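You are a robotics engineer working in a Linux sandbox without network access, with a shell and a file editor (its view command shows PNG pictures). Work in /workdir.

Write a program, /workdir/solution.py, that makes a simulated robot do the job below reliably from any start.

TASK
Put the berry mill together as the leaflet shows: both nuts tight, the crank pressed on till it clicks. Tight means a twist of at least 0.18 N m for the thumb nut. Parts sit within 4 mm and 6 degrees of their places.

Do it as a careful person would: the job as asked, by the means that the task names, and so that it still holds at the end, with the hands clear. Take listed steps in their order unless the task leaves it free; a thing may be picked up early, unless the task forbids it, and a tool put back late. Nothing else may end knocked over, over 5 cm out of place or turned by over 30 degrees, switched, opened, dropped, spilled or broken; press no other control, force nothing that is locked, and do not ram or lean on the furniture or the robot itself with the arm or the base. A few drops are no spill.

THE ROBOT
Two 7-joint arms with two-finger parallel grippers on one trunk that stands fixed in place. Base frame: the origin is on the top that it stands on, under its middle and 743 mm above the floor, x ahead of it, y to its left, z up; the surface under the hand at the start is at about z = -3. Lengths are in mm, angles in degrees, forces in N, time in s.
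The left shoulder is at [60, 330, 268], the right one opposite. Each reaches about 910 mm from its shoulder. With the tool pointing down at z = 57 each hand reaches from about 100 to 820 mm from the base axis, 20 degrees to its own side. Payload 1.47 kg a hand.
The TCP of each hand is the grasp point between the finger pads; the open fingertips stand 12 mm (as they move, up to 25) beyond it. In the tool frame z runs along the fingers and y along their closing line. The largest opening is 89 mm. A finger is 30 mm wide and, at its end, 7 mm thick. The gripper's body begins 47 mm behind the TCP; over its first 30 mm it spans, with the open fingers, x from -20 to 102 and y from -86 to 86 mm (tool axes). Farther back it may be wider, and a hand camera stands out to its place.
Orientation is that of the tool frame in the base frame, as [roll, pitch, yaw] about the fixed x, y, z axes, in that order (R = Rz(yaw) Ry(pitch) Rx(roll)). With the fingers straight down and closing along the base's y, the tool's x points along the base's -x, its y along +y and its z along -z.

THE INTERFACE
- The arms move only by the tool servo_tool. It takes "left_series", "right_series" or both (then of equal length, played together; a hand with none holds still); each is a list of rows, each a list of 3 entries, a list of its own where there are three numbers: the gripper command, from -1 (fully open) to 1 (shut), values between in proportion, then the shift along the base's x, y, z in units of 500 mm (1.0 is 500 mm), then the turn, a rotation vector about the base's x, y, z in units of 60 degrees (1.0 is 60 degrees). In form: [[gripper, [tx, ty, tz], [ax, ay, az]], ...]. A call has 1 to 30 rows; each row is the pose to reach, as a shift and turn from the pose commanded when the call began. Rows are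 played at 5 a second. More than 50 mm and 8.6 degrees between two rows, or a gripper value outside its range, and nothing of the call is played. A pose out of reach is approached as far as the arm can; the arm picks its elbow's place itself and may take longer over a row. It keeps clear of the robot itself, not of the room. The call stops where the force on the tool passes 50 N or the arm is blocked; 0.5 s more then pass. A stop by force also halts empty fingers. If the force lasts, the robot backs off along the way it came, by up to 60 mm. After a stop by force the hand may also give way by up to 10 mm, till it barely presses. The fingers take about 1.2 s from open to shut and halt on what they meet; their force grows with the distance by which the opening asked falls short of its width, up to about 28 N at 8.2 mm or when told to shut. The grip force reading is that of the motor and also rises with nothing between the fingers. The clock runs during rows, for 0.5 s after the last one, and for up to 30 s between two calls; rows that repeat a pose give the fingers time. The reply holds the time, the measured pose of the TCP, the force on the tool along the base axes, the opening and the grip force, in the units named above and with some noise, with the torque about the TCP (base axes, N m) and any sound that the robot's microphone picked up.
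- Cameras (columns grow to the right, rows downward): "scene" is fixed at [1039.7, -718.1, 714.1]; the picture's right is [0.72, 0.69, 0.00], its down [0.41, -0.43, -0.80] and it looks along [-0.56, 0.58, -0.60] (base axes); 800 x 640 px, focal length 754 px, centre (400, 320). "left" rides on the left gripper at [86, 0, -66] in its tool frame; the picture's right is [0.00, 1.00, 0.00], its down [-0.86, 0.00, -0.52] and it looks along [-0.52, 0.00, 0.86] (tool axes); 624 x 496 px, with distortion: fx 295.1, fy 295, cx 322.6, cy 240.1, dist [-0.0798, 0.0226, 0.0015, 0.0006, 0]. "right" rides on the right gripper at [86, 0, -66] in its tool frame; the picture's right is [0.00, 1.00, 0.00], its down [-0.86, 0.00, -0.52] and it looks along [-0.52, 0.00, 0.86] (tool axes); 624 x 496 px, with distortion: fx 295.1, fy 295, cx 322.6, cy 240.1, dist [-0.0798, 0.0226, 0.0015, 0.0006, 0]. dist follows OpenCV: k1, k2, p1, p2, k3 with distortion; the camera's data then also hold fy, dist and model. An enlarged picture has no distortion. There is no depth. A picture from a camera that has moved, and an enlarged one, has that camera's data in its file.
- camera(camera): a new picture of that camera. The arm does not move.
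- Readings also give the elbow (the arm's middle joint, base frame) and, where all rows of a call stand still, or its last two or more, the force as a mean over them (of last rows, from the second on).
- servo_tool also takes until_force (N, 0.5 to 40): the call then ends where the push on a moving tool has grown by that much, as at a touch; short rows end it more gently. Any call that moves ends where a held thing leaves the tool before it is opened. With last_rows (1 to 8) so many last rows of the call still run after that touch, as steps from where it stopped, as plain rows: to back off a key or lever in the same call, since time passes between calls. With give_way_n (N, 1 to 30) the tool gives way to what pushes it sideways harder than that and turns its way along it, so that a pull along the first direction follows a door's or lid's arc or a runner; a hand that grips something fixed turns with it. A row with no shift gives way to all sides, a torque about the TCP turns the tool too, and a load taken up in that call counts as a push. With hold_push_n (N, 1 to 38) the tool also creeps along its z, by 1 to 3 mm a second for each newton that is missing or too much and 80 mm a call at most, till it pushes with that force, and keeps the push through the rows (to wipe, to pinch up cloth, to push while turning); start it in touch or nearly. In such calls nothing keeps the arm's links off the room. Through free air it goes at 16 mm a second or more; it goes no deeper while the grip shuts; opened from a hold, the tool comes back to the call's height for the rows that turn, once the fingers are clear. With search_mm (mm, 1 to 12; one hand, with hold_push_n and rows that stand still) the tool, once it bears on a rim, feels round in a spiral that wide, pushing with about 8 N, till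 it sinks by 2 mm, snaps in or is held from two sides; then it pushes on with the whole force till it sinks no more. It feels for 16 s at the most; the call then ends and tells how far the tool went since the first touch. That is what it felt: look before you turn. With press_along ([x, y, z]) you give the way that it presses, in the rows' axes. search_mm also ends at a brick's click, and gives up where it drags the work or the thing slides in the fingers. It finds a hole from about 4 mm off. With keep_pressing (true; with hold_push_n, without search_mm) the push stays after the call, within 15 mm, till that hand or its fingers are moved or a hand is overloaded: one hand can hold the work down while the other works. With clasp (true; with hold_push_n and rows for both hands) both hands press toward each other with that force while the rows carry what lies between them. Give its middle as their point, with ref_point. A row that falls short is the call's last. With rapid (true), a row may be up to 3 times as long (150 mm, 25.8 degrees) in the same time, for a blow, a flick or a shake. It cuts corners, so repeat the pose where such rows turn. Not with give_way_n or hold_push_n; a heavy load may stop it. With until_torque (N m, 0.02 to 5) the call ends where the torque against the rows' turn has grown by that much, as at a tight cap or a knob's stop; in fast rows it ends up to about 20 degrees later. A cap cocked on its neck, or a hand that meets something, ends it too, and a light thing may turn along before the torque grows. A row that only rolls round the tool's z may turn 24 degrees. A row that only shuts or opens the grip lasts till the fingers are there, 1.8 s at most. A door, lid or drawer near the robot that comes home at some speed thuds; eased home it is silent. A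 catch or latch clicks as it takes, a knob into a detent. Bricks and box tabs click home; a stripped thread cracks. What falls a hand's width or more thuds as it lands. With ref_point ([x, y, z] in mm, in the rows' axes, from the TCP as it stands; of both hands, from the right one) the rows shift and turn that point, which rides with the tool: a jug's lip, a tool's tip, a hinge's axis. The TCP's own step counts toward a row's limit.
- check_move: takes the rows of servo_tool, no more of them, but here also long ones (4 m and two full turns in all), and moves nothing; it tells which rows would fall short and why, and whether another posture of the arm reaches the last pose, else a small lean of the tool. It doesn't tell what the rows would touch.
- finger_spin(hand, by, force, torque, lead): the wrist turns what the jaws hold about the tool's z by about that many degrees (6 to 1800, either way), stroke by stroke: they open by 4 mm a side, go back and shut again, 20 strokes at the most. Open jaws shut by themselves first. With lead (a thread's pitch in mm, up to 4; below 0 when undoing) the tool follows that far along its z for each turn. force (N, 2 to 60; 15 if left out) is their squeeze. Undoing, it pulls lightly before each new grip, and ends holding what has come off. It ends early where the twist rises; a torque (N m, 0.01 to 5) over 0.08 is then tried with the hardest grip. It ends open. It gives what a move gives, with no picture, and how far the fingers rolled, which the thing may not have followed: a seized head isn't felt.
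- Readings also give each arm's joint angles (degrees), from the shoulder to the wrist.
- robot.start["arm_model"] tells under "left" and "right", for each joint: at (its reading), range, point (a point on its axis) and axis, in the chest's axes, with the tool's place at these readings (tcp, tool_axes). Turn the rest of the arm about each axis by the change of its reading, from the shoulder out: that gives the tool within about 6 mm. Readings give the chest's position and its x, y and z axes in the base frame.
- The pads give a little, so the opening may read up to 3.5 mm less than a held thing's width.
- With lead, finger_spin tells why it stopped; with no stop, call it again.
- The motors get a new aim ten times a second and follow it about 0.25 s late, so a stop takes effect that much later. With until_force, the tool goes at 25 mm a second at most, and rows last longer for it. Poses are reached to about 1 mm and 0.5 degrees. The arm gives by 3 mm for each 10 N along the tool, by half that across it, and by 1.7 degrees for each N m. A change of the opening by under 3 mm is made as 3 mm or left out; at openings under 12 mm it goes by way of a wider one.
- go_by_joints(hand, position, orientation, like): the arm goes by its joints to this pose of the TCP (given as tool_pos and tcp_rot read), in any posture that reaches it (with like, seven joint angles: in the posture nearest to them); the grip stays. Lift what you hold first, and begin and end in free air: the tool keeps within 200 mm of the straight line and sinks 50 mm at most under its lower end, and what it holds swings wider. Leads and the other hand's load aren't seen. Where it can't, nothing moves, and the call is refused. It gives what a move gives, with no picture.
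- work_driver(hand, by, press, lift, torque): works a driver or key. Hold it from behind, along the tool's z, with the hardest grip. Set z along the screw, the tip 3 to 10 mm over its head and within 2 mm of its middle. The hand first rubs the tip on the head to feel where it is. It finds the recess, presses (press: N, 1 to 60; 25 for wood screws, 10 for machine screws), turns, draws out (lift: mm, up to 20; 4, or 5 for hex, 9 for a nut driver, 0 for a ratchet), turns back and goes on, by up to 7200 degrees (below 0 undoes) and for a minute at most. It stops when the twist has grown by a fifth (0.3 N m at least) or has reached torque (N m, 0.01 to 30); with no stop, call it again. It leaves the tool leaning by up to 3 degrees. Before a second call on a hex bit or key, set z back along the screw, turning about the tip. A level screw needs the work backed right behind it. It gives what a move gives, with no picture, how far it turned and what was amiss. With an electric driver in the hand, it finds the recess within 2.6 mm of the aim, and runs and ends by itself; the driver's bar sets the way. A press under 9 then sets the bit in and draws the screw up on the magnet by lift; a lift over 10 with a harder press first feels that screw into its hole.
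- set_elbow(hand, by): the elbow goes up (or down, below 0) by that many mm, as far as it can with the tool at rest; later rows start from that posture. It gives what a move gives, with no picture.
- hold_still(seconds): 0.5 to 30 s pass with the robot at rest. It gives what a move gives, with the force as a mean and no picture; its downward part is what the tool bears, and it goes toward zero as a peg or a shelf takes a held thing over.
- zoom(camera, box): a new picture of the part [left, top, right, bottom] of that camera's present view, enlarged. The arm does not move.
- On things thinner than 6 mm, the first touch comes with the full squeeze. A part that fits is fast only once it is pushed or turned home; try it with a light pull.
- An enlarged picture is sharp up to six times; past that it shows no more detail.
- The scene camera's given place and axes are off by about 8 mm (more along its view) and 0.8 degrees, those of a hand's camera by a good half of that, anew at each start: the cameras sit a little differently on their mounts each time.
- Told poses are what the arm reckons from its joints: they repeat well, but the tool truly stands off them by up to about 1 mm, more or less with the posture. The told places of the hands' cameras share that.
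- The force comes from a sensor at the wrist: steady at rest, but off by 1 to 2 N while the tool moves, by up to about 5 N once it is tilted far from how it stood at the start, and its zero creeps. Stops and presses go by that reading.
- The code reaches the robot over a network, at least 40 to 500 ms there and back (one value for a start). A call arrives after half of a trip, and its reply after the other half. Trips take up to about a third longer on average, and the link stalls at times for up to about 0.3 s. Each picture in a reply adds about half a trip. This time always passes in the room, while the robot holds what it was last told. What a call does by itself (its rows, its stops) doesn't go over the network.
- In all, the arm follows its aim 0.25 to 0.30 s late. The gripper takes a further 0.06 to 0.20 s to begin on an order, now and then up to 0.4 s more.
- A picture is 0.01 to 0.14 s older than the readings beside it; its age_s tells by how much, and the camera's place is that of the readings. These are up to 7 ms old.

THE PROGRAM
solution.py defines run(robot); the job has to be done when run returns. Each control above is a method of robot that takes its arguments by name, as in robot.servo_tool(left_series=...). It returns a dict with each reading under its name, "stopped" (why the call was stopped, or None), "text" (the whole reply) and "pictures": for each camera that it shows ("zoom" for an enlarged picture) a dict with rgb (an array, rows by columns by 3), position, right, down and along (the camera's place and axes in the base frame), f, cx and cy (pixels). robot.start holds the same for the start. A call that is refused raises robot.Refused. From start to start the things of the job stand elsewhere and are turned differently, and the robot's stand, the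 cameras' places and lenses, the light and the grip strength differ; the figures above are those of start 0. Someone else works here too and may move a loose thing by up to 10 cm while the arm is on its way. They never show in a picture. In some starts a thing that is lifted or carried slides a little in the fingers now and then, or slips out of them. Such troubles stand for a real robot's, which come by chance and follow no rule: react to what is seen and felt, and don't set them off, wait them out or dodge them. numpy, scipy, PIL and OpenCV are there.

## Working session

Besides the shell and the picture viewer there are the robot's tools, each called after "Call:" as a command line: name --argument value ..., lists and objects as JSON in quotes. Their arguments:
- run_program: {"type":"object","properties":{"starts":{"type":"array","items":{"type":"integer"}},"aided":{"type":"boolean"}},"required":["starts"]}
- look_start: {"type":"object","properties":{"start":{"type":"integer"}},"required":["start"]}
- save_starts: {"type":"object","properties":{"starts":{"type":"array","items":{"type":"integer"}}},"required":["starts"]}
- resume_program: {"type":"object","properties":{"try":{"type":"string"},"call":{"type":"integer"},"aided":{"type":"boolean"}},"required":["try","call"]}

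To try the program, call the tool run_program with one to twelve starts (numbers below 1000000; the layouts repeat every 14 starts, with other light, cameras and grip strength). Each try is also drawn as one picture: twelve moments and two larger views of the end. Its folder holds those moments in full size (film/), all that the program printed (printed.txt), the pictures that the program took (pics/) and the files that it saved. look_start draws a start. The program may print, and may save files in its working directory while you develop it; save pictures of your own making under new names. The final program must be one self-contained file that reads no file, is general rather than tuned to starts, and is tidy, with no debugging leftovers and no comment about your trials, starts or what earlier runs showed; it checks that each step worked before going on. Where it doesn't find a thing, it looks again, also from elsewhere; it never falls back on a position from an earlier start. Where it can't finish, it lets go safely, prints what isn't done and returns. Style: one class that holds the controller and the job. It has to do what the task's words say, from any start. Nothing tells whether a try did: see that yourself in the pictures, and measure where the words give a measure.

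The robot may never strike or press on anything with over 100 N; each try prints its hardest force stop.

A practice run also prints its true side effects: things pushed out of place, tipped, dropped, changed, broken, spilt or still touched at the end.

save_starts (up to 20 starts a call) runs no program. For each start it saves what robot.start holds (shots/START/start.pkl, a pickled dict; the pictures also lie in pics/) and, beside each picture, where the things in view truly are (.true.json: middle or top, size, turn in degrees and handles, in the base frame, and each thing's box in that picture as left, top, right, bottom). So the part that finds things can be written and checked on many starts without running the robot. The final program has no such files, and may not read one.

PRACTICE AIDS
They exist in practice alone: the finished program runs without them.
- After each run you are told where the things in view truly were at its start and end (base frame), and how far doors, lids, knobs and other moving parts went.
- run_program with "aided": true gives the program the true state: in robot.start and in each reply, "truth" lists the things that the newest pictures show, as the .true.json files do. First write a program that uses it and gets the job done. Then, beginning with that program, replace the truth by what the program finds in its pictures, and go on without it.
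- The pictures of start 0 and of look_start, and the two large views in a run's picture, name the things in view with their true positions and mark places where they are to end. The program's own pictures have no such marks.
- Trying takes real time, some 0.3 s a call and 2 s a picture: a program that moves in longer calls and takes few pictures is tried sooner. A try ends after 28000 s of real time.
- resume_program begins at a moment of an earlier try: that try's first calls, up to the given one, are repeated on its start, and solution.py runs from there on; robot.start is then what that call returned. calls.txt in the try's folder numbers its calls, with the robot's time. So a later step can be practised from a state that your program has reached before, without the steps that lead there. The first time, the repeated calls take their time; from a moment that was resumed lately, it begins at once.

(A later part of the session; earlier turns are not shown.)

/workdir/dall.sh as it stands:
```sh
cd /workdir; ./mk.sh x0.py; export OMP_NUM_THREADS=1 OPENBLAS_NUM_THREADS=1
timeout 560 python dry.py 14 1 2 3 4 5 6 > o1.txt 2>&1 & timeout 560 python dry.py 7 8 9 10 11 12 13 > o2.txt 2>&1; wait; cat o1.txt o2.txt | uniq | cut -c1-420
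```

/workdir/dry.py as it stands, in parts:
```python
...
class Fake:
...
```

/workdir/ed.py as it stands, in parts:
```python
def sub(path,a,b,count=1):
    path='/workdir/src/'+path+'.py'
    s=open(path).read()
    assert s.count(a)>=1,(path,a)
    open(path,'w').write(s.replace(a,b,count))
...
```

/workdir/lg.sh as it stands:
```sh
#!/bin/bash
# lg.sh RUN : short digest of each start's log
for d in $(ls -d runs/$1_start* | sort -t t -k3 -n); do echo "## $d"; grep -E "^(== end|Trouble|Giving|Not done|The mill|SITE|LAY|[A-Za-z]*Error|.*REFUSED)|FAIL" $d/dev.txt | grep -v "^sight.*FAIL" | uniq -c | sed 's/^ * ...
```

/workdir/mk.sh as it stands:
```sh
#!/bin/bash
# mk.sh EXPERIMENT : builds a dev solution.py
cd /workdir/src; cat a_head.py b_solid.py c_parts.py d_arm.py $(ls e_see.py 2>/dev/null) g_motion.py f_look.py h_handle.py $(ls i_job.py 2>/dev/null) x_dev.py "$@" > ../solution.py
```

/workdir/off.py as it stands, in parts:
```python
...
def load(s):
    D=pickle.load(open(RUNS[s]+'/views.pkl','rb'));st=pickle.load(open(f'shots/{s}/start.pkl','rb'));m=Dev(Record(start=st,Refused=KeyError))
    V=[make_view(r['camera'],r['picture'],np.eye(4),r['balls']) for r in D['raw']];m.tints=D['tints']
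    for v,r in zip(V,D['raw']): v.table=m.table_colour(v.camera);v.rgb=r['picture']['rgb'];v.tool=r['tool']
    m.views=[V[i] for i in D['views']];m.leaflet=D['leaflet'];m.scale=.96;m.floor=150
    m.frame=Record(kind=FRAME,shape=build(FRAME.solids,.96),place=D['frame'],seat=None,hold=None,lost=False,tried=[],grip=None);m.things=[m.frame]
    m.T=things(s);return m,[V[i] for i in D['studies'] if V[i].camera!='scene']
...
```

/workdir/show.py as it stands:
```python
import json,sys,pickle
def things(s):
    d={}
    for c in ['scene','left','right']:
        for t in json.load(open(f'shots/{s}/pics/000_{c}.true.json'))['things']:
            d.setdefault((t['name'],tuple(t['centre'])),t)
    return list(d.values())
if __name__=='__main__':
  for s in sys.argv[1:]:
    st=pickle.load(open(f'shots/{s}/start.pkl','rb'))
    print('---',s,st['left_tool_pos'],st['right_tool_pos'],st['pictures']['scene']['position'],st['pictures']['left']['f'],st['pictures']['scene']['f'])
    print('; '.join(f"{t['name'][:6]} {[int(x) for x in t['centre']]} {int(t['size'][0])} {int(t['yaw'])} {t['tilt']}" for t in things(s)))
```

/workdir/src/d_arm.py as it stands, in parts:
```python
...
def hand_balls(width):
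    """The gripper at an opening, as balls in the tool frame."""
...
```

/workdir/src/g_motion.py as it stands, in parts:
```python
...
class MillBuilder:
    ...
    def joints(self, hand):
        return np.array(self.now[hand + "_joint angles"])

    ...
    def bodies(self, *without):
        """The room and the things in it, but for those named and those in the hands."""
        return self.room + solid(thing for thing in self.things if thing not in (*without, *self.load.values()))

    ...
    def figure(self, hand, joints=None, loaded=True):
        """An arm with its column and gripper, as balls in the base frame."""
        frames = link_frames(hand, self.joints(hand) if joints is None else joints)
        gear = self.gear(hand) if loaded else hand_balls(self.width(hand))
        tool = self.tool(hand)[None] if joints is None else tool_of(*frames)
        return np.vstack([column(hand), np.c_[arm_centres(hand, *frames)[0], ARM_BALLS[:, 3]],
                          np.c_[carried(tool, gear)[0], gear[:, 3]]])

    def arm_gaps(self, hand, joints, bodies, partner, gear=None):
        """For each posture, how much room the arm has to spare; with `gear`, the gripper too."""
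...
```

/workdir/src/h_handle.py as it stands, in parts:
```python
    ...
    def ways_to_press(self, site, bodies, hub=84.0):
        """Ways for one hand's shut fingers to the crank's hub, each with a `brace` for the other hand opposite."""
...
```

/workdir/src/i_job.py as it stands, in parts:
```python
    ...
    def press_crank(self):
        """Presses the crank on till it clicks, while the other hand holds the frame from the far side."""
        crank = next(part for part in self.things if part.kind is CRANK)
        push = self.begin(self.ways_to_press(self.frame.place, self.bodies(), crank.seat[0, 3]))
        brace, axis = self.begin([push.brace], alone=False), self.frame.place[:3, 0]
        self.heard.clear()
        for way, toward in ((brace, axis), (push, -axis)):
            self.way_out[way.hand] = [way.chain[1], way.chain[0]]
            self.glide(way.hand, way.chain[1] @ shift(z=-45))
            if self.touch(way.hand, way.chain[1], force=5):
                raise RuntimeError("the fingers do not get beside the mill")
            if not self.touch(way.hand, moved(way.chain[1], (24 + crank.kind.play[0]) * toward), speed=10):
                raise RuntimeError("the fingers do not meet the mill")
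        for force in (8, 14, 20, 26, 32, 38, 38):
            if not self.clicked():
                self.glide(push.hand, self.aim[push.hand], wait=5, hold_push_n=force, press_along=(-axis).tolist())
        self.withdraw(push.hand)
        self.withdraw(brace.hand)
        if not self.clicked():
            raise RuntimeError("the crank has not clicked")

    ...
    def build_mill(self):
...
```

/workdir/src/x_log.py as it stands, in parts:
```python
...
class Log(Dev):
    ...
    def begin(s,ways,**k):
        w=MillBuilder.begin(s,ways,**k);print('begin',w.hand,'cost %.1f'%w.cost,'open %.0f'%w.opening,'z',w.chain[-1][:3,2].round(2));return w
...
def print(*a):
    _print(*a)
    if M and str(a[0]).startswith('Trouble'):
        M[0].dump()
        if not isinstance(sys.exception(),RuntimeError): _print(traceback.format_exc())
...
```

```bash
cd /workdir && bash dall.sh 2>&1 | sed -E 's/ \([0-9]+\)//g' | cut -c1-330
```

```text
== 14 pan:r1.1 shor:r0.6 long:l1.4 cap:l0.4 cap:r0.8 nut:r0.3 nut:r0.2 nut:l5.8 LAY[220  90] nut:r0.6 nut:r0.2 hopp:r3.4 cran:l2.1 The mill is put together.
   calls 197 robot time 387 cpu 14
== 1 SITE [244. 314.],-94->[344. 314.],-154 nut:r0.1 LAY[400   0] fram:l0.4 pan:l2.0 LAY[231  39] pan:l3.3 shor:l0.5 long:l0.6 cap:l0.5 cap:l4.5 nut:l0.3 nut:l0.2 nut:l0.7 nut:l1.2 hopp:l0.1 cran:l1.9 Trouble: no hand finds a free way to the work.
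Trouble: no hand finds a free way to the work.
Giving up: a step keeps failing.
Not done: pressing the crank on.
   calls 202 robot time 383 cpu 52
== 2 pan:r1.4 shor:r0.9 long:l1.0 cap:r0.8 cap:r1.1 nut:r0.3 nut:r0.2 nut:r0.2 nut:r0.1 hopp:r0.0 cran:r2.0 The mill is put together.
   calls 180 robot time 353 cpu 11
== 3 SITE [427.  68.],50->[427.  18.],30 fram:l0.0 pan:r1.9 shor:l0.8 long:l0.6 cap:l0.4 cap:l1.1 nut:l0.3 nut:l0.2 nut:l0.3 nut:l0.2 hopp:r1.4 cran:r2.3 The mill is put together.
   calls 200 robot time 389 cpu 36
== 4 pan:r0.7 shor:r0.5 long:l1.7 cap:l0.3 cap:l0.5 nut:l0.3 nut:l0.2 nut:r1.3 nut:r0.2 hopp:r0.1 cran:r2.0 The mill is put together.
   calls 188 robot time 371 cpu 14
== 5 SITE [481.  83.],-165->[581.  33.],-165 fram:l0.0 pan:r0.8 LAY[ 681 -186] pan:l0.9 shor:l0.5 long:l0.5 cap:l0.4 cap:r0.8 nut:l0.6 nut:l0.2 nut:r0.6 nut:r0.2 hopp:l2.7 cran:l1.9 The mill is put together.
   calls 213 robot time 425 cpu 41
== 6 pan:l3.1 shor:l0.7 long:l0.8 cap:l0.6 cap:l2.9 nut:l0.4 nut:l0.2 nut:l2.3 nut:l0.8 hopp:l0.2 cran:l2.5 The mill is put together.
   calls 182 robot time 359 cpu 12
== 7 SITE [404.  14.],46->[354. 114.],46 pan:r0.6 LAY[ 299 -321] cap:r0.1 LAY[265 225] fram:l0.0 pan:r2.8 shor:l0.8 long:l0.5 cap:l1.2 cap:r1.9 nut:r0.3 nut:r0.1 nut:l0.6 nut:l0.2 hopp:l0.4 cran:l2.6 The mill is put together.
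   calls 242 robot time 486 cpu 40
== 8 pan:r1.0 shor:r0.4 long:r0.8 cap:r0.5 cap:r0.5 nut:r0.3 nut:r0.1 nut:r1.3 nut:r0.1 hopp:r2.1 cran:r2.4 LAY[475 -40] cran:r1.7 The mill is put together.
   calls 187 robot time 360 cpu 10
== 9 SITE [157. -66.],-108->[ 307. -116.],-108 pan:l0.6 LAY[569 129] nut:l0.1 LAY[ 445 -135] fram:l0.0 pan:l2.1 shor:l0.8 long:l1.1 cap:l0.4 cap:l0.5 nut:l0.3 nut:l0.2 nut:l0.3 nut:l0.9 hopp:r0.6 cran:r3.6 The mill is put together.
   calls 216 robot time 416 cpu 47
== 10 pan:r3.1 shor:r2.8 long:l1.9 LAY[ 251 -135] long:l0.7 cap:l0.5 cap:l2.0 nut:l0.3 nut:l0.2 nut:l1.4 nut:l1.2 hopp:l0.2 cran:l6.6 The mill is put together.
   calls 198 robot time 396 cpu 17
== 11 pan:r1.9 shor:r0.5 long:r0.8 cap:r0.4 cap:r0.9 nut:r0.3 nut:r0.2 nut:l0.6 nut:l0.2 hopp:r1.1 cran:r3.0 LAY[754   4] cran:r3.2 The mill is put together.
   calls 194 robot time 385 cpu 15
== 12 SITE [ 355. -199.],-85->[ 455. -199.],-85 fram:r0.0 pan:r3.4 shor:r0.5 long:l1.5 cap:l0.4 cap:l6.2 nut:l0.3 nut:l0.2 nut:r0.5 nut:r0.1 hopp:r0.0 cran:r1.9 The mill is put together.
   calls 195 robot time 379 cpu 45
== 13 pan:r0.8 shor:r0.5 long:r0.6 cap:r0.4 cap:r1.8 nut:r0.3 nut:r0.2 nut:r0.2 nut:r0.1 hopp:r4.6 cran:r6.2 The mill is put together.
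   calls 183 robot time 362 cpu 12
```

```bash
cd /workdir && export OMP_NUM_THREADS=1 OPENBLAS_NUM_THREADS=1 && cat > t35.py <<'E'
exec(open('dry.py').read().split("if __name__")[0])
class D2(Dry):
    def press_crank(s):
        W=s.ways_to_press(s.frame.place,s.bodies(),82);print()
        for w in W: print(w.hand,round(w.cost,1),w.joints.round().tolist(),w.chain[-1][:3,2].round(2),'brace',round(w.brace.cost,1),w.brace.joints.round().tolist(),s.arm_gaps(w.brace.hand,w.brace.joints,s.bodies(),s.figure(w.hand,w.joints[0]),hand_balls(0)).round())
        raise SystemExit
no=1;r=Fake(pickle.load(open(f'shots/{no}/start.pkl','rb')));m=D2(r);r.m=m;m.no=no;m.t0=time.time();m.build_mill()
E
python t35.py | tail -8
```

```text
SITE [244. 314.],-94->[344. 314.],-154 (22) nut:r0.1 (31) LAY[400   0] (31) fram:l0.4 (31) pan:l2.0 (35) LAY[231  39] (35) pan:l3.3 (36) shor:l0.5 (37) long:l0.6 (38) cap:l0.5 (39) cap:l4.5 (39) nut:l0.3 (40) nut:l0.2 (40) nut:l0.7 (41) nut:l1.2 (42) hopp:l0.1 (43) cran:l1.9 (44) 
right 0.3 [[76.0, 31.0, 0.0, 79.0, 0.0, 70.0, -131.0], [76.0, 36.0, 0.0, 86.0, 0.0, 58.0, -131.0]] [-0. -0. -1.] brace 0.1 [[27.0, -21.0, -32.0, 139.0, -13.0, 59.0, 30.0], [29.0, -10.0, -37.0, 147.0, -9.0, 41.0, 26.0]] [25. 13.]
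right 0.5 [[40.0, 23.0, 35.0, 101.0, -3.0, 50.0, -134.0], [45.0, 33.0, 32.0, 102.0, -9.0, 39.0, -130.0]] [-0.12  0.23 -0.97] brace 0.0 [[-8.0, -17.0, 0.0, 139.0, 0.0, 58.0, 19.0], [-8.0, -8.0, 0.0, 147.0, 0.0, 41.0, 19.0]] [20. 13.]
right 1.1 [[10.0, 24.0, 60.0, 117.0, 5.0, 32.0, -146.0], [27.0, 36.0, 48.0, 113.0, -5.0, 22.0, -139.0]] [-0.23  0.45 -0.87] brace 0.0 [[-8.0, -17.0, 0.0, 139.0, 0.0, 58.0, 19.0], [-8.0, -8.0, 0.0, 147.0, 0.0, 41.0, 19.0]] [28. 13.]
Not done: pressing the crank on.
```

```bash
cd /workdir && export OMP_NUM_THREADS=1 OPENBLAS_NUM_THREADS=1 && cat > /tmp/e4.py <<'E'
from ed import *
sub('i_job','''    def press_crank''','''    def begin_press(self, pushes):
        """Brings both hands to the start of one of the pushes, in whichever order that works; returns that push."""
        for push in pushes[:3]:
            for first, second in itertools.permutations((push.brace, push)):
                with contextlib.suppress(RuntimeError):
                    self.begin([first])
                    self.begin([second], alone=False)
                    return push
        raise RuntimeError("the hands find no free way to press the crank on")

    def press_crank''')
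sub('i_job','''        push = self.begin(self.ways_to_press(self.frame.place, self.bodies(), crank.seat[0, 3]))
        brace, axis = self.begin([push.brace], alone=False), self.frame.place[:3, 0]
''','''        push = self.begin_press(self.ways_to_press(self.frame.place, self.bodies(), crank.seat[0, 3]))
        brace, axis = push.brace, self.frame.place[:3, 0]
''')
E
PYTHONPATH=/workdir python /tmp/e4.py; ./mk.sh x0.py; python dry.py 1 | sed -E 's/ \([0-9]+\)//g' | tail -c 300; ./mk.sh x_log.py
```

```text
== 1 SITE [244. 314.],-94->[344. 314.],-154 nut:r0.1 LAY[400   0] fram:l0.4 pan:l2.0 LAY[231  39] pan:l3.3 shor:l0.5 long:l0.6 cap:l0.5 cap:l4.5 nut:l0.3 nut:l0.2 nut:l0.7 nut:l1.2 hopp:l0.1 cran:l1.9 The mill is put together.
   calls 214 robot time 410 cpu 46
```

Call:
run_program --starts '[0,2,4,8,9,10,13]' --aided true

```text
start 0: the program ran to its end; ended at 213 s after 89 calls; force stops 0; side effects: none; picture: runs/028_start0/film.png
truly, at the start (base frame, mm): mill frame middle [406.0, 66.0, 64.0], turned -68.0 degrees; juice pan middle [608.0, -76.0, 14.0], turned 23.0 degrees; long-shafted roller middle [179.0, -105.0, 22.0], turned -105.0 degrees; short-shafted roller middle [183.0, -36.0, 22.0], turned -105.0 degrees; bearing cap middle [406.0, -130.0, 10.0], turned 32.0 degrees; bearing cap middle [146.0, 101.0, 10.0], turned -63.0 degrees; wooden hopper middle [829.0, -193.0, 39.0], turned -172.0 degrees; thumb nut middle [47.0, 246.0, 5.0], turned -119.0 degrees; thumb nut middle [201.0, 201.0, 5.0], turned 113.0 degrees; crank middle [664.0, 87.0, 8.0], turned -1.0 degrees; leaflet middle [368.0, 331.0, 130.0], turned -4.0 degrees
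truly, at the end (base frame, mm): mill frame middle [406.0, 66.0, 64.0], turned -68.0 degrees; juice pan middle [608.0, -76.0, 14.0], turned 23.0 degrees; long-shafted roller middle [179.0, -105.0, 22.0], turned -105.0 degrees; short-shafted roller middle [183.0, -36.0, 22.0], turned -105.0 degrees; bearing cap middle [406.0, -130.0, 10.0], turned 32.0 degrees; bearing cap middle [146.0, 101.0, 10.0], turned -63.0 degrees; wooden hopper middle [829.0, -193.0, 39.0], turned -172.0 degrees; thumb nut middle [47.0, 246.0, 5.0], turned -119.0 degrees; thumb nut middle [201.0, 201.0, 5.0], turned 113.0 degrees; crank middle [664.0, 87.0, 8.0], turned -1.0 degrees

start 2: the program ran to its end; ended at 190 s after 95 calls; force stops 0; side effects: none; picture: runs/028_start2/film.png
truly, at the start (base frame, mm): mill frame middle [482.0, -92.0, 63.0], turned 94.0 degrees; juice pan middle [342.0, 125.0, 10.0], turned -15.0 degrees; long-shafted roller middle [755.0, 60.0, 19.0], turned 53.0 degrees; short-shafted roller middle [723.0, -6.0, 19.0], turned 53.0 degrees; bearing cap middle [668.0, -223.0, 6.0], turned 8.0 degrees; bearing cap middle [749.0, -132.0, 6.0], turned 136.0 degrees; wooden hopper middle [136.0, 7.0, 37.0], turned 175.0 degrees; thumb nut middle [649.0, -309.0, 1.0], turned 115.0 degrees; thumb nut middle [676.0, -134.0, 1.0], turned 77.0 degrees; crank middle [270.0, -92.0, 4.0], turned 169.0 degrees; leaflet middle [535.0, -443.0, 118.0], turned 175.0 degrees
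truly, at the end (base frame, mm): mill frame middle [482.0, -92.0, 63.0], turned 94.0 degrees; juice pan middle [428.0, 96.0, 10.0], turned -15.0 degrees; long-shafted roller middle [755.0, 60.0, 19.0], turned 53.0 degrees; short-shafted roller middle [723.0, -6.0, 19.0], turned 53.0 degrees; bearing cap middle [668.0, -223.0, 6.0], turned 8.0 degrees; bearing cap middle [749.0, -132.0, 6.0], turned 136.0 degrees; wooden hopper middle [136.0, 7.0, 37.0], turned 175.0 degrees; thumb nut middle [649.0, -309.0, 1.0], turned 115.0 degrees; thumb nut middle [676.0, -134.0, 1.0], turned 77.0 degrees; crank middle [270.0, -92.0, 4.0], turned 169.0 degrees

start 4: the program ran to its end; ended at 160 s after 79 calls; force stops 0; side effects: none; picture: runs/028_start4/film.png
truly, at the start (base frame, mm): mill frame middle [390.0, -177.0, 69.0], turned 30.0 degrees; juice pan middle [418.0, -416.0, 16.0], turned -27.0 degrees; long-shafted roller middle [140.0, -88.0, 25.0], turned -114.0 degrees; short-shafted roller middle [155.0, -17.0, 25.0], turned -114.0 degrees; bearing cap middle [317.0, 168.0, 13.0], turned -113.0 degrees; bearing cap middle [271.0, -2.0, 13.0], turned 38.0 degrees; wooden hopper middle [565.0, -656.0, 43.0], turned -133.0 degrees; thumb nut middle [292.0, 54.0, 7.0], turned -59.0 degrees; thumb nut middle [218.0, 144.0, 7.0], turned -16.0 degrees; crank middle [511.0, -287.0, 10.0], turned -54.0 degrees; leaflet middle [648.0, -6.0, 129.0], turned -45.0 degrees; roller cradle middle [140.0, -51.0, 9.0], turned -24.0 degrees
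truly, at the end (base frame, mm): mill frame middle [390.0, -177.0, 69.0], turned 30.0 degrees; juice pan middle [418.0, -416.0, 16.0], turned -27.0 degrees; long-shafted roller middle [140.0, -88.0, 25.0], turned -114.0 degrees; short-shafted roller middle [155.0, -17.0, 25.0], turned -114.0 degrees; bearing cap middle [317.0, 168.0, 13.0], turned -113.0 degrees; bearing cap middle [271.0, -2.0, 13.0], turned 38.0 degrees; wooden hopper middle [565.0, -656.0, 43.0], turned -133.0 degrees; thumb nut middle [292.0, 54.0, 7.0], turned -59.0 degrees; thumb nut middle [218.0, 144.0, 7.0], turned -16.0 degrees; crank middle [511.0, -287.0, 10.0], turned -54.0 degrees

start 8: the program ran to its end; ended at 1158 s after 547 calls; force stops 0; side effects: none; picture: runs/028_start8/film.png
truly, at the start (base frame, mm): mill frame middle [491.0, -247.0, 66.0], turned 8.0 degrees; juice pan middle [603.0, -43.0, 15.0], turned 129.0 degrees; long-shafted roller middle [277.0, -122.0, 24.0], turned -84.0 degrees; short-shafted roller middle [255.0, -56.0, 24.0], turned -84.0 degrees; bearing cap middle [412.0, -42.0, 12.0], turned -56.0 degrees; bearing cap middle [189.0, 75.0, 12.0], turned 18.0 degrees; wooden hopper middle [912.0, -210.0, 41.0], turned -112.0 degrees; thumb nut middle [329.0, -276.0, 6.0], turned -137.0 degrees; thumb nut middle [540.0, 95.0, 6.0], turned 21.0 degrees; crank middle [851.0, -69.0, 9.0], turned -6.0 degrees; leaflet middle [613.0, 232.0, 127.0], turned -7.0 degrees; roller cradle middle [259.0, -91.0, 8.0], turned 6.0 degrees
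truly, at the end (base frame, mm): mill frame middle [492.0, -247.0, 66.0], turned 8.0 degrees; juice pan middle [493.0, -264.0, 29.0], turned 7.0 degrees; long-shafted roller middle [509.0, -264.0, 93.0], turned -82.0 degrees; short-shafted roller middle [490.0, -227.0, 93.0], turned -82.0 degrees; bearing cap middle [434.0, -255.0, 113.0], turned 8.0 degrees; bearing cap middle [550.0, -239.0, 113.0], turned -172.0 degrees; wooden hopper middle [912.0, -210.0, 41.0], turned -112.0 degrees; thumb nut middle [550.0, -239.0, 133.0], turned -1.0 degrees; thumb nut middle [433.0, -255.0, 133.0], turned -172.0 degrees; crank middle [851.0, -69.0, 9.0], turned -6.0 degrees

start 9: the program ran to its end; ended at 1741 s after 739 calls; force stops 0; side effects: none; picture: runs/028_start9/film.png
truly, at the start (base frame, mm): mill frame middle [157.0, -66.0, 65.0], turned -108.0 degrees; juice pan middle [372.0, -201.0, 15.0], turned 122.0 degrees; long-shafted roller middle [189.0, 137.0, 24.0], turned -164.0 degrees; short-shafted roller middle [251.0, 169.0, 24.0], turned -164.0 degrees; bearing cap middle [337.0, 155.0, 11.0], turned -19.0 degrees; bearing cap middle [429.0, 63.0, 11.0], turned -158.0 degrees; wooden hopper middle [189.0, -540.0, 41.0], turned 178.0 degrees; thumb nut middle [489.0, -35.0, 6.0], turned 18.0 degrees; thumb nut middle [270.0, -113.0, 6.0], turned 98.0 degrees; crank middle [256.0, -379.0, 9.0], turned -74.0 degrees; leaflet middle [620.0, -234.0, 131.0], turned -107.0 degrees
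truly, at the end (base frame, mm): mill frame middle [285.0, -107.0, 65.0], turned -116.0 degrees; juice pan middle [270.0, -99.0, 29.0], turned -116.0 degrees; short-shafted roller middle [302.0, -117.0, 93.0], turned 154.0 degrees; bearing cap middle [259.0, -160.0, 112.0], turned 64.0 degrees; bearing cap middle [311.0, -54.0, 112.0], turned -116.0 degrees; wooden hopper middle [189.0, -540.0, 41.0], turned 178.0 degrees; thumb nut middle [489.0, 1.0, 6.0], turned -59.0 degrees; crank middle [256.0, -379.0, 9.0], turned -74.0 degrees
CRASH

start 10: the program ran to its end; ended at 1241 s after 451 calls; force stops 1, the hardest at 50 N; side effects: none; picture: runs/028_start10/film.png
truly, at the start (base frame, mm): mill frame middle [149.0, 70.0, 62.0], turned 106.0 degrees; juice pan middle [369.0, -387.0, 13.0], turned -92.0 degrees; long-shafted roller middle [198.0, 307.0, 21.0], turned -163.0 degrees; short-shafted roller middle [258.0, 341.0, 21.0], turned -163.0 degrees; bearing cap middle [379.0, 247.0, 9.0], turned -2.0 degrees; bearing cap middle [448.0, 198.0, 9.0], turned -134.0 degrees; wooden hopper middle [474.0, 23.0, 38.0], turned -51.0 degrees; thumb nut middle [524.0, 258.0, 4.0], turned -58.0 degrees; thumb nut middle [379.0, 579.0, 4.0], turned 138.0 degrees; crank middle [402.0, -217.0, 7.0], turned -107.0 degrees; leaflet middle [682.0, 114.0, 124.0], turned -83.0 degrees; roller cradle middle [224.0, 330.0, 6.0], turned -73.0 degrees
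truly, at the end (base frame, mm): mill frame middle [149.0, 70.0, 62.0], turned 106.0 degrees; juice pan middle [165.0, 74.0, 27.0], turned 106.0 degrees; long-shafted roller middle [164.0, 87.0, 89.0], turned 16.0 degrees; short-shafted roller middle [131.0, 64.0, 89.0], turned -164.0 degrees; bearing cap middle [133.0, 124.0, 108.0], turned -74.0 degrees; bearing cap middle [165.0, 14.0, 108.0], turned -74.0 degrees; wooden hopper middle [149.0, 70.0, 131.0], turned -74.0 degrees; thumb nut middle [133.0, 125.0, 128.0], turned -164.0 degrees; thumb nut middle [164.0, 15.0, 128.0], turned -23.0 degrees; crank middle [135.0, 186.0, 59.0], turned -163.0 degrees; roller cradle middle [224.0, 330.0, 6.0], turned -73.0 degrees

start 13: the program ran to its end; ended at 1057 s after 425 calls; force stops 0; side effects: none; picture: runs/028_start13/film.png
truly, at the start (base frame, mm): mill frame middle [502.0, -193.0, 62.0], turned 142.0 degrees; juice pan middle [733.0, -144.0, 9.0], turned -28.0 degrees; long-shafted roller middle [174.0, -41.0, 18.0], turned -134.0 degrees; short-shafted roller middle [213.0, 22.0, 18.0], turned -134.0 degrees; bearing cap middle [444.0, 21.0, 5.0], turned -66.0 degrees; bearing cap middle [132.0, 190.0, 5.0], turned 105.0 degrees; wooden hopper middle [913.0, -158.0, 36.0], turned -163.0 degrees; thumb nut middle [592.0, 73.0, -1.0], turned -53.0 degrees; thumb nut middle [366.0, 7.0, -1.0], turned 44.0 degrees; crank middle [722.0, 21.0, 2.0], turned 1.0 degrees; leaflet middle [559.0, 248.0, 120.0], turned -18.0 degrees; roller cradle middle [187.0, -6.0, 1.0], turned -44.0 degrees
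truly, at the end (base frame, mm): mill frame middle [503.0, -193.0, 62.0], turned 142.0 degrees; juice pan middle [513.0, -179.0, 24.0], turned 142.0 degrees; long-shafted roller middle [505.0, -169.0, 91.0], turned 52.0 degrees; bearing cap middle [551.0, -230.0, 111.0], turned -38.0 degrees; bearing cap middle [454.0, -155.0, 111.0], turned 142.0 degrees; wooden hopper middle [503.0, -192.0, 136.0], turned 142.0 degrees; thumb nut middle [454.0, -155.0, 133.0], turned -69.0 degrees; thumb nut middle [552.0, -231.0, 133.0], turned 31.0 degrees; crank middle [417.0, -101.0, 59.0], turned -127.0 degrees
```

```bash
cd /workdir && ./lg.sh 028 110 | grep -v "^LAY" | uniq | head -90
```

```text
## runs/028_start0
10 Trouble: the hands cannot get at the pan or its seat.
Giving up: a step keeps failing.
Not done: fitting the pan, fitting the short roller, fitting the long roller, fitting the cap, fitting the cap
== end | call 89 t 212.6 real 279 sim 166 cpu 73 MB 314
## runs/028_start2
Trouble: the pan is not where it was.
9 Trouble: the hands cannot get at the pan or its seat.
Giving up: a step keeps failing.
Not done: fitting the pan, fitting the short roller, fitting the long roller, fitting the cap, fitting the cap
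== end | call 95 t 189.5 real 261 sim 153 cpu 69 MB 319
## runs/028_start4
10 Trouble: the hands cannot get at the pan or its seat.
Giving up: a step keeps failing.
Not done: fitting the pan, fitting the short roller, fitting the long roller, fitting the cap, fitting the cap
== end | call 79 t 159.7 real 226 sim 130 cpu 57 MB 310
## runs/028_start8
Trouble: the cap has slipped out of the fingers.
10 Trouble: the hopper is not where it was.
Giving up: a step keeps failing.
Not done: fitting the hopper, fitting the crank, pressing the crank on.
== end | call 547 t 1158.4 real 1516 sim 1359 cpu 121 MB 327
## runs/028_start9
SITE [157. -66.],-108->[ 307. -116.],-108
Trouble: the long roller does not go into its seat.
Trouble: the cap is not where it was.
Trouble: the nut has slipped out of the fingers.
5 LAY [490.   0.  12.]
Trouble: the nut cannot be picked up for fitting.
5 LAY [490.   0.  12.]
Trouble: the nut cannot be picked up for fitting.
5 LAY [490.   0.  12.]
Trouble: the nut cannot be picked up for fitting.
Not done: fitting the nut, fitting the hopper, fitting the crank, pressing the crank on.
TimeoutError: step too long
== end | call 740 t 1740.6 real 2463 sim 1764 cpu 660 MB 534
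## runs/028_start10
The mill is put together.
== end | call 451 t 1240.8 real 1609 sim 1515 cpu 71 MB 379
## runs/028_start13
The mill is put together.
== end | call 425 t 1056.5 real 1397 sim 1307 cpu 66 MB 370
```

```bash
cd /workdir && for s in 0 2 4; do grep -vE "^( \.|close)" runs/028_start$s/dev.txt | cut -c1-150 | sed -n '/== fit pan/,$p' | uniq | head -12; done
```

```text
== fit pan | call 88 t 186.8 real 241 sim 149 cpu 53 MB 314
Trouble: the hands cannot get at the pan or its seat.
Giving up: a step keeps failing.
Not done: fitting the pan, fitting the short roller, fitting the long roller, fitting the cap, fitting the cap, fitting the nut, fitting the nut, fitt
== end | call 89 t 212.6 real 279 sim 166 cpu 73 MB 314
== fit pan | call 75 t 129.2 real 189 sim 111 cpu 41 MB 319
begin right cost 1.5 open 39 z [ 0. -0. -1.]
neigh #9 [0.94, 1.0]
sight #10 pan ok moved 0.3 0.1 sup [0.81] agr [1.   0.82] err [-0.1  1.  -1.8] yaw 0.3 tilt 0
sight #11 pan ok moved 0.6 0.1 sup [0.86] agr [1.   0.71] err [-0.1  0.3 -1.9] yaw 0.3 tilt 0
sight #12 pan FAIL the pan is not where it was moved 0.0 0.0 sup [0.36, 0.23, 0.09, 0.08, 0.12, 0.36] agr [0.26 0.59] err [-86.1  29.3  -1.9] yaw 0.3 
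Trouble: the pan is not where it was.
examine #14 pan 0.88 err [ 7.  25.7 -2. ] yaw -0.5 tilt 0 up [-0. -0. -1.] bottom -1.7
Trouble: the hands cannot get at the pan or its seat.
Giving up: a step keeps failing.
Not done: fitting the pan, fitting the short roller, fitting the long roller, fitting the cap, fitting the cap, fitting the nut, fitting the nut, fitt
== end | call 95 t 189.5 real 261 sim 153 cpu 69 MB 319
== fit pan | call 77 t 127.2 real 187 sim 112 cpu 39 MB 310
Trouble: the hands cannot get at the pan or its seat.
Giving up: a step keeps failing.
Not done: fitting the pan, fitting the short roller, fitting the long roller, fitting the cap, fitting the cap, fitting the nut, fitting the nut, fitt
== end | call 79 t 159.7 real 226 sim 130 cpu 57 MB 310
```

```bash
cd /workdir && export OMP_NUM_THREADS=1 OPENBLAS_NUM_THREADS=1; for s in 0 4 10; do grep -E "^(close|examine)" runs/028_start$s/dev.txt | sed 's/ yaw.*tilt/ t/' | cut -c1-130 | head -9; done; echo; grep -E "^(close|examine|sight.*FAIL|Trouble)" runs/028_start8/dev.txt | sed 's/ yaw.*tilt/ t/' | cut -c1-170 | sed -n '1,2p;9,22p'; echo;  grep -E "^(close|examine|sight.*FAIL|Trouble)" runs/028_start9/dev.txt | sed 's/ yaw.*tilt/ t/' | cut -c1-170 | sed -n '9,22p'
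```

```text
close #1 hopper [(0.85, 0), (0.34, 2), (0.28, 1), (0.16, 1)] err [ 0.4  0.3 -0.4] t 0
close #2 pan [(0.08, 2), (0.06, 2), (0.03, 1), (0.02, 0)] err [-960.6  477.3   24.8] t 0
close #3 pan [(0.77, 2), (0.67, 0), (0.19, 1), (0.17, 2)] err [ 0.3  0.8 -1.3] t 0
close #4 rollers [(0.63, 0)] at [162.6 -62.7  17.8]
close #5 crank [(0.66, 0), (0.18, 0)] err [ 1.2  0.8 -1.2] t 90
close #6 cap [(0.93, 0), (0.35, 1), (0.35, 1), (0.25, 2)] err [ 1.   0.8 -0.8] t 0
close #7 cap [(0.92, 0), (0.29, 1), (0.29, 1), (0.25, 2)] err [ 0.9  0.1 -0.8] t 0
close #8 nut [(0.78, 0), (0.54, 2), (0.32, 1)] err [ 0.9  0.5 -1.3] t 0
close #9 nut [(0.79, 0), (0.5, 2), (0.36, 1)] err [-0.1  0.9 -1.4] t 0
close #1 hopper [(0.6, 0), (0.17, 2), (0.09, 1), (0.09, 1)] err [ 0.2  0.4 -0.9] t 0
close #2 pan [(0.86, 2), (0.77, 0), (0.35, 1), (0.26, 2)] err [ 0.7  0.2 -1. ] t 0
close #3 rollers [(0.57, 0)] at [127.2 -42.3  20.4]
close #4 crank [(0.74, 0), (0.19, 0)] err [ 1.3  1.  -1. ] t 90
close #5 cap [(0.92, 0), (0.42, 1), (0.42, 1), (0.34, 2)] err [ 0.4  0.  -1.7] t 0
close #6 cap [(0.9, 0), (0.4, 1), (0.4, 1), (0.24, 2)] err [ 0.4 -0.1 -1.5] t 0
close #7 nut [(0.83, 0), (0.81, 2), (0.34, 1)] err [ 0.2 -0.5 -1.4] t 0
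close #8 nut [(0.73, 0), (0.5, 2), (0.48, 1)] err [ 0.2 -0.2 -1.3] t 0
close #1 hopper [(0.82, 0), (0.19, 2), (0.16, 1), (0.07, 1)] err [ 0.3  0.3 -1.1] t 0
close #2 pan [(0.69, 2), (0.66, 0), (0.16, 1), (0.15, 2)] err [-0.6 -0.5 -1.5] t 0
close #3 rollers [(0.72, 0)] at [228.5 315.9  16.3]
close #4 crank [(0.7, 0), (0.15, 0)] err [ 0.2 -0.5 -1.3] t 90
close #5 cap [(0.85, 0), (0.33, 1), (0.33, 1), (0.29, 2)] err [-0.2  0.2 -1.1] t 0
close #6 cap [(0.92, 0), (0.4, 2), (0.39, 1), (0.38, 1)] err [-0.8  0.4 -1.1] t 0
close #7 nut [(0.69, 0), (0.49, 2), (0.29, 1)] err [ 0.3  0.6 -1.5] t 0
close #8 nut [(0.68, 0), (0.49, 2), (0.3, 1)] err [ 0.  -0.4 -1.5] t 0

close #1 hopper [(0.56, 0), (0.25, 1), (0.15, 2), (0.12, 1)] err [-0.1 -0.5 -0.1] t 0
close #2 pan [(0.75, 2), (0.68, 0), (0.22, 1), (0.22, 2)] err [-18.9 -16.6  -0. ] t 0
Trouble: the cap has slipped out of the fingers.
close #55 cap [(0.79, 1), (0.79, 1), (0.43, 0), (0.37, 2)] err [-0.7  0.5 -0.3] t 90
examine #56 cap 0.85 err [-0.6  0.5  0.3] t 90 up [-1. -0. -0.] bottom 0.7
sight #104 hopper FAIL the hopper is not where it was moved 0.7 0.0 sup [0.62, 0.64, 0.6, 0.54, 0.62, 0.52] agr [0.17 0.94] err [0.5 0.4 0.5] t 0
Trouble: the hopper is not where it was.
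close #105 hopper [(0.7, 0), (0.28, 2), (0.2, 1), (0.16, 1)] err [-0.6  0.3 -0. ] t 0
examine #106 hopper 0.72 err [-1.1  0.3 -0.1] t 0 up [-0.  0.  1.] bottom -0.0
sight #110 hopper FAIL the hopper is not where it was moved 0.7 0.0 sup [0.65, 0.65, 0.67, 0.57, 0.67, 0.59] agr [0.16 0.94] err [0.1 0.2 0.5] t 0
Trouble: the hopper is not where it was.
close #111 hopper [(0.69, 0), (0.27, 2), (0.18, 1), (0.12, 1)] err [-0.6  0.1 -0. ] t 0
examine #112 hopper 0.71 err [-0.9  0.3 -0.1] t 0 up [-0.  0.  1.] bottom -0.1
sight #116 hopper FAIL the hopper is not where it was moved 0.7 0.0 sup [0.54, 0.56, 0.52, 0.45, 0.57, 0.57] agr [0.23 0.94] err [0.3 0.3 0.5] t 0
Trouble: the hopper is not where it was.
close #117 hopper [(0.69, 0), (0.25, 2), (0.19, 1), (0.17, 1)] err [-0.2 -0.  -0. ] t 0

close #25 frame [(0.83, 0)] err [ 0.2  0.2 -0.4] t 0
examine #26 frame 0.86 err [ 0.4  0.3 -0.4] t 0 up [-0.  0.  1.] bottom -0.2
Trouble: the long roller does not go into its seat.
sight #79 cap FAIL the cap is not where it was moved 0.6 0.0 sup [0.0, 0.0, 0.06, 0.09, 0.0, 0.0] agr [0.03 1.  ] err [-67.4 -56.4  -0.7] t 0
Trouble: the cap is not where it was.
close #80 cap [(0.89, 0), (0.38, 1), (0.38, 2), (0.38, 1)] err [-0.4 -0.6 -0.6] t 0
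examine #81 cap 0.94 err [-0.4 -0.2 -0.8] t 0 up [0. 0. 1.] bottom -0.0
Trouble: the nut has slipped out of the fingers.
close #120 nut [(0.78, 0), (0.74, 2), (0.52, 1)] err [ 0.3 -1.5 -1.3] t 180
examine #121 nut 0.73 err [-0.2 -0.1 -1.9] t 180 up [ 0. -0. -1.] bottom -0.7
Trouble: the nut cannot be picked up for fitting.
Trouble: the nut cannot be picked up for fitting.
Trouble: the nut cannot be picked up for fitting.
```

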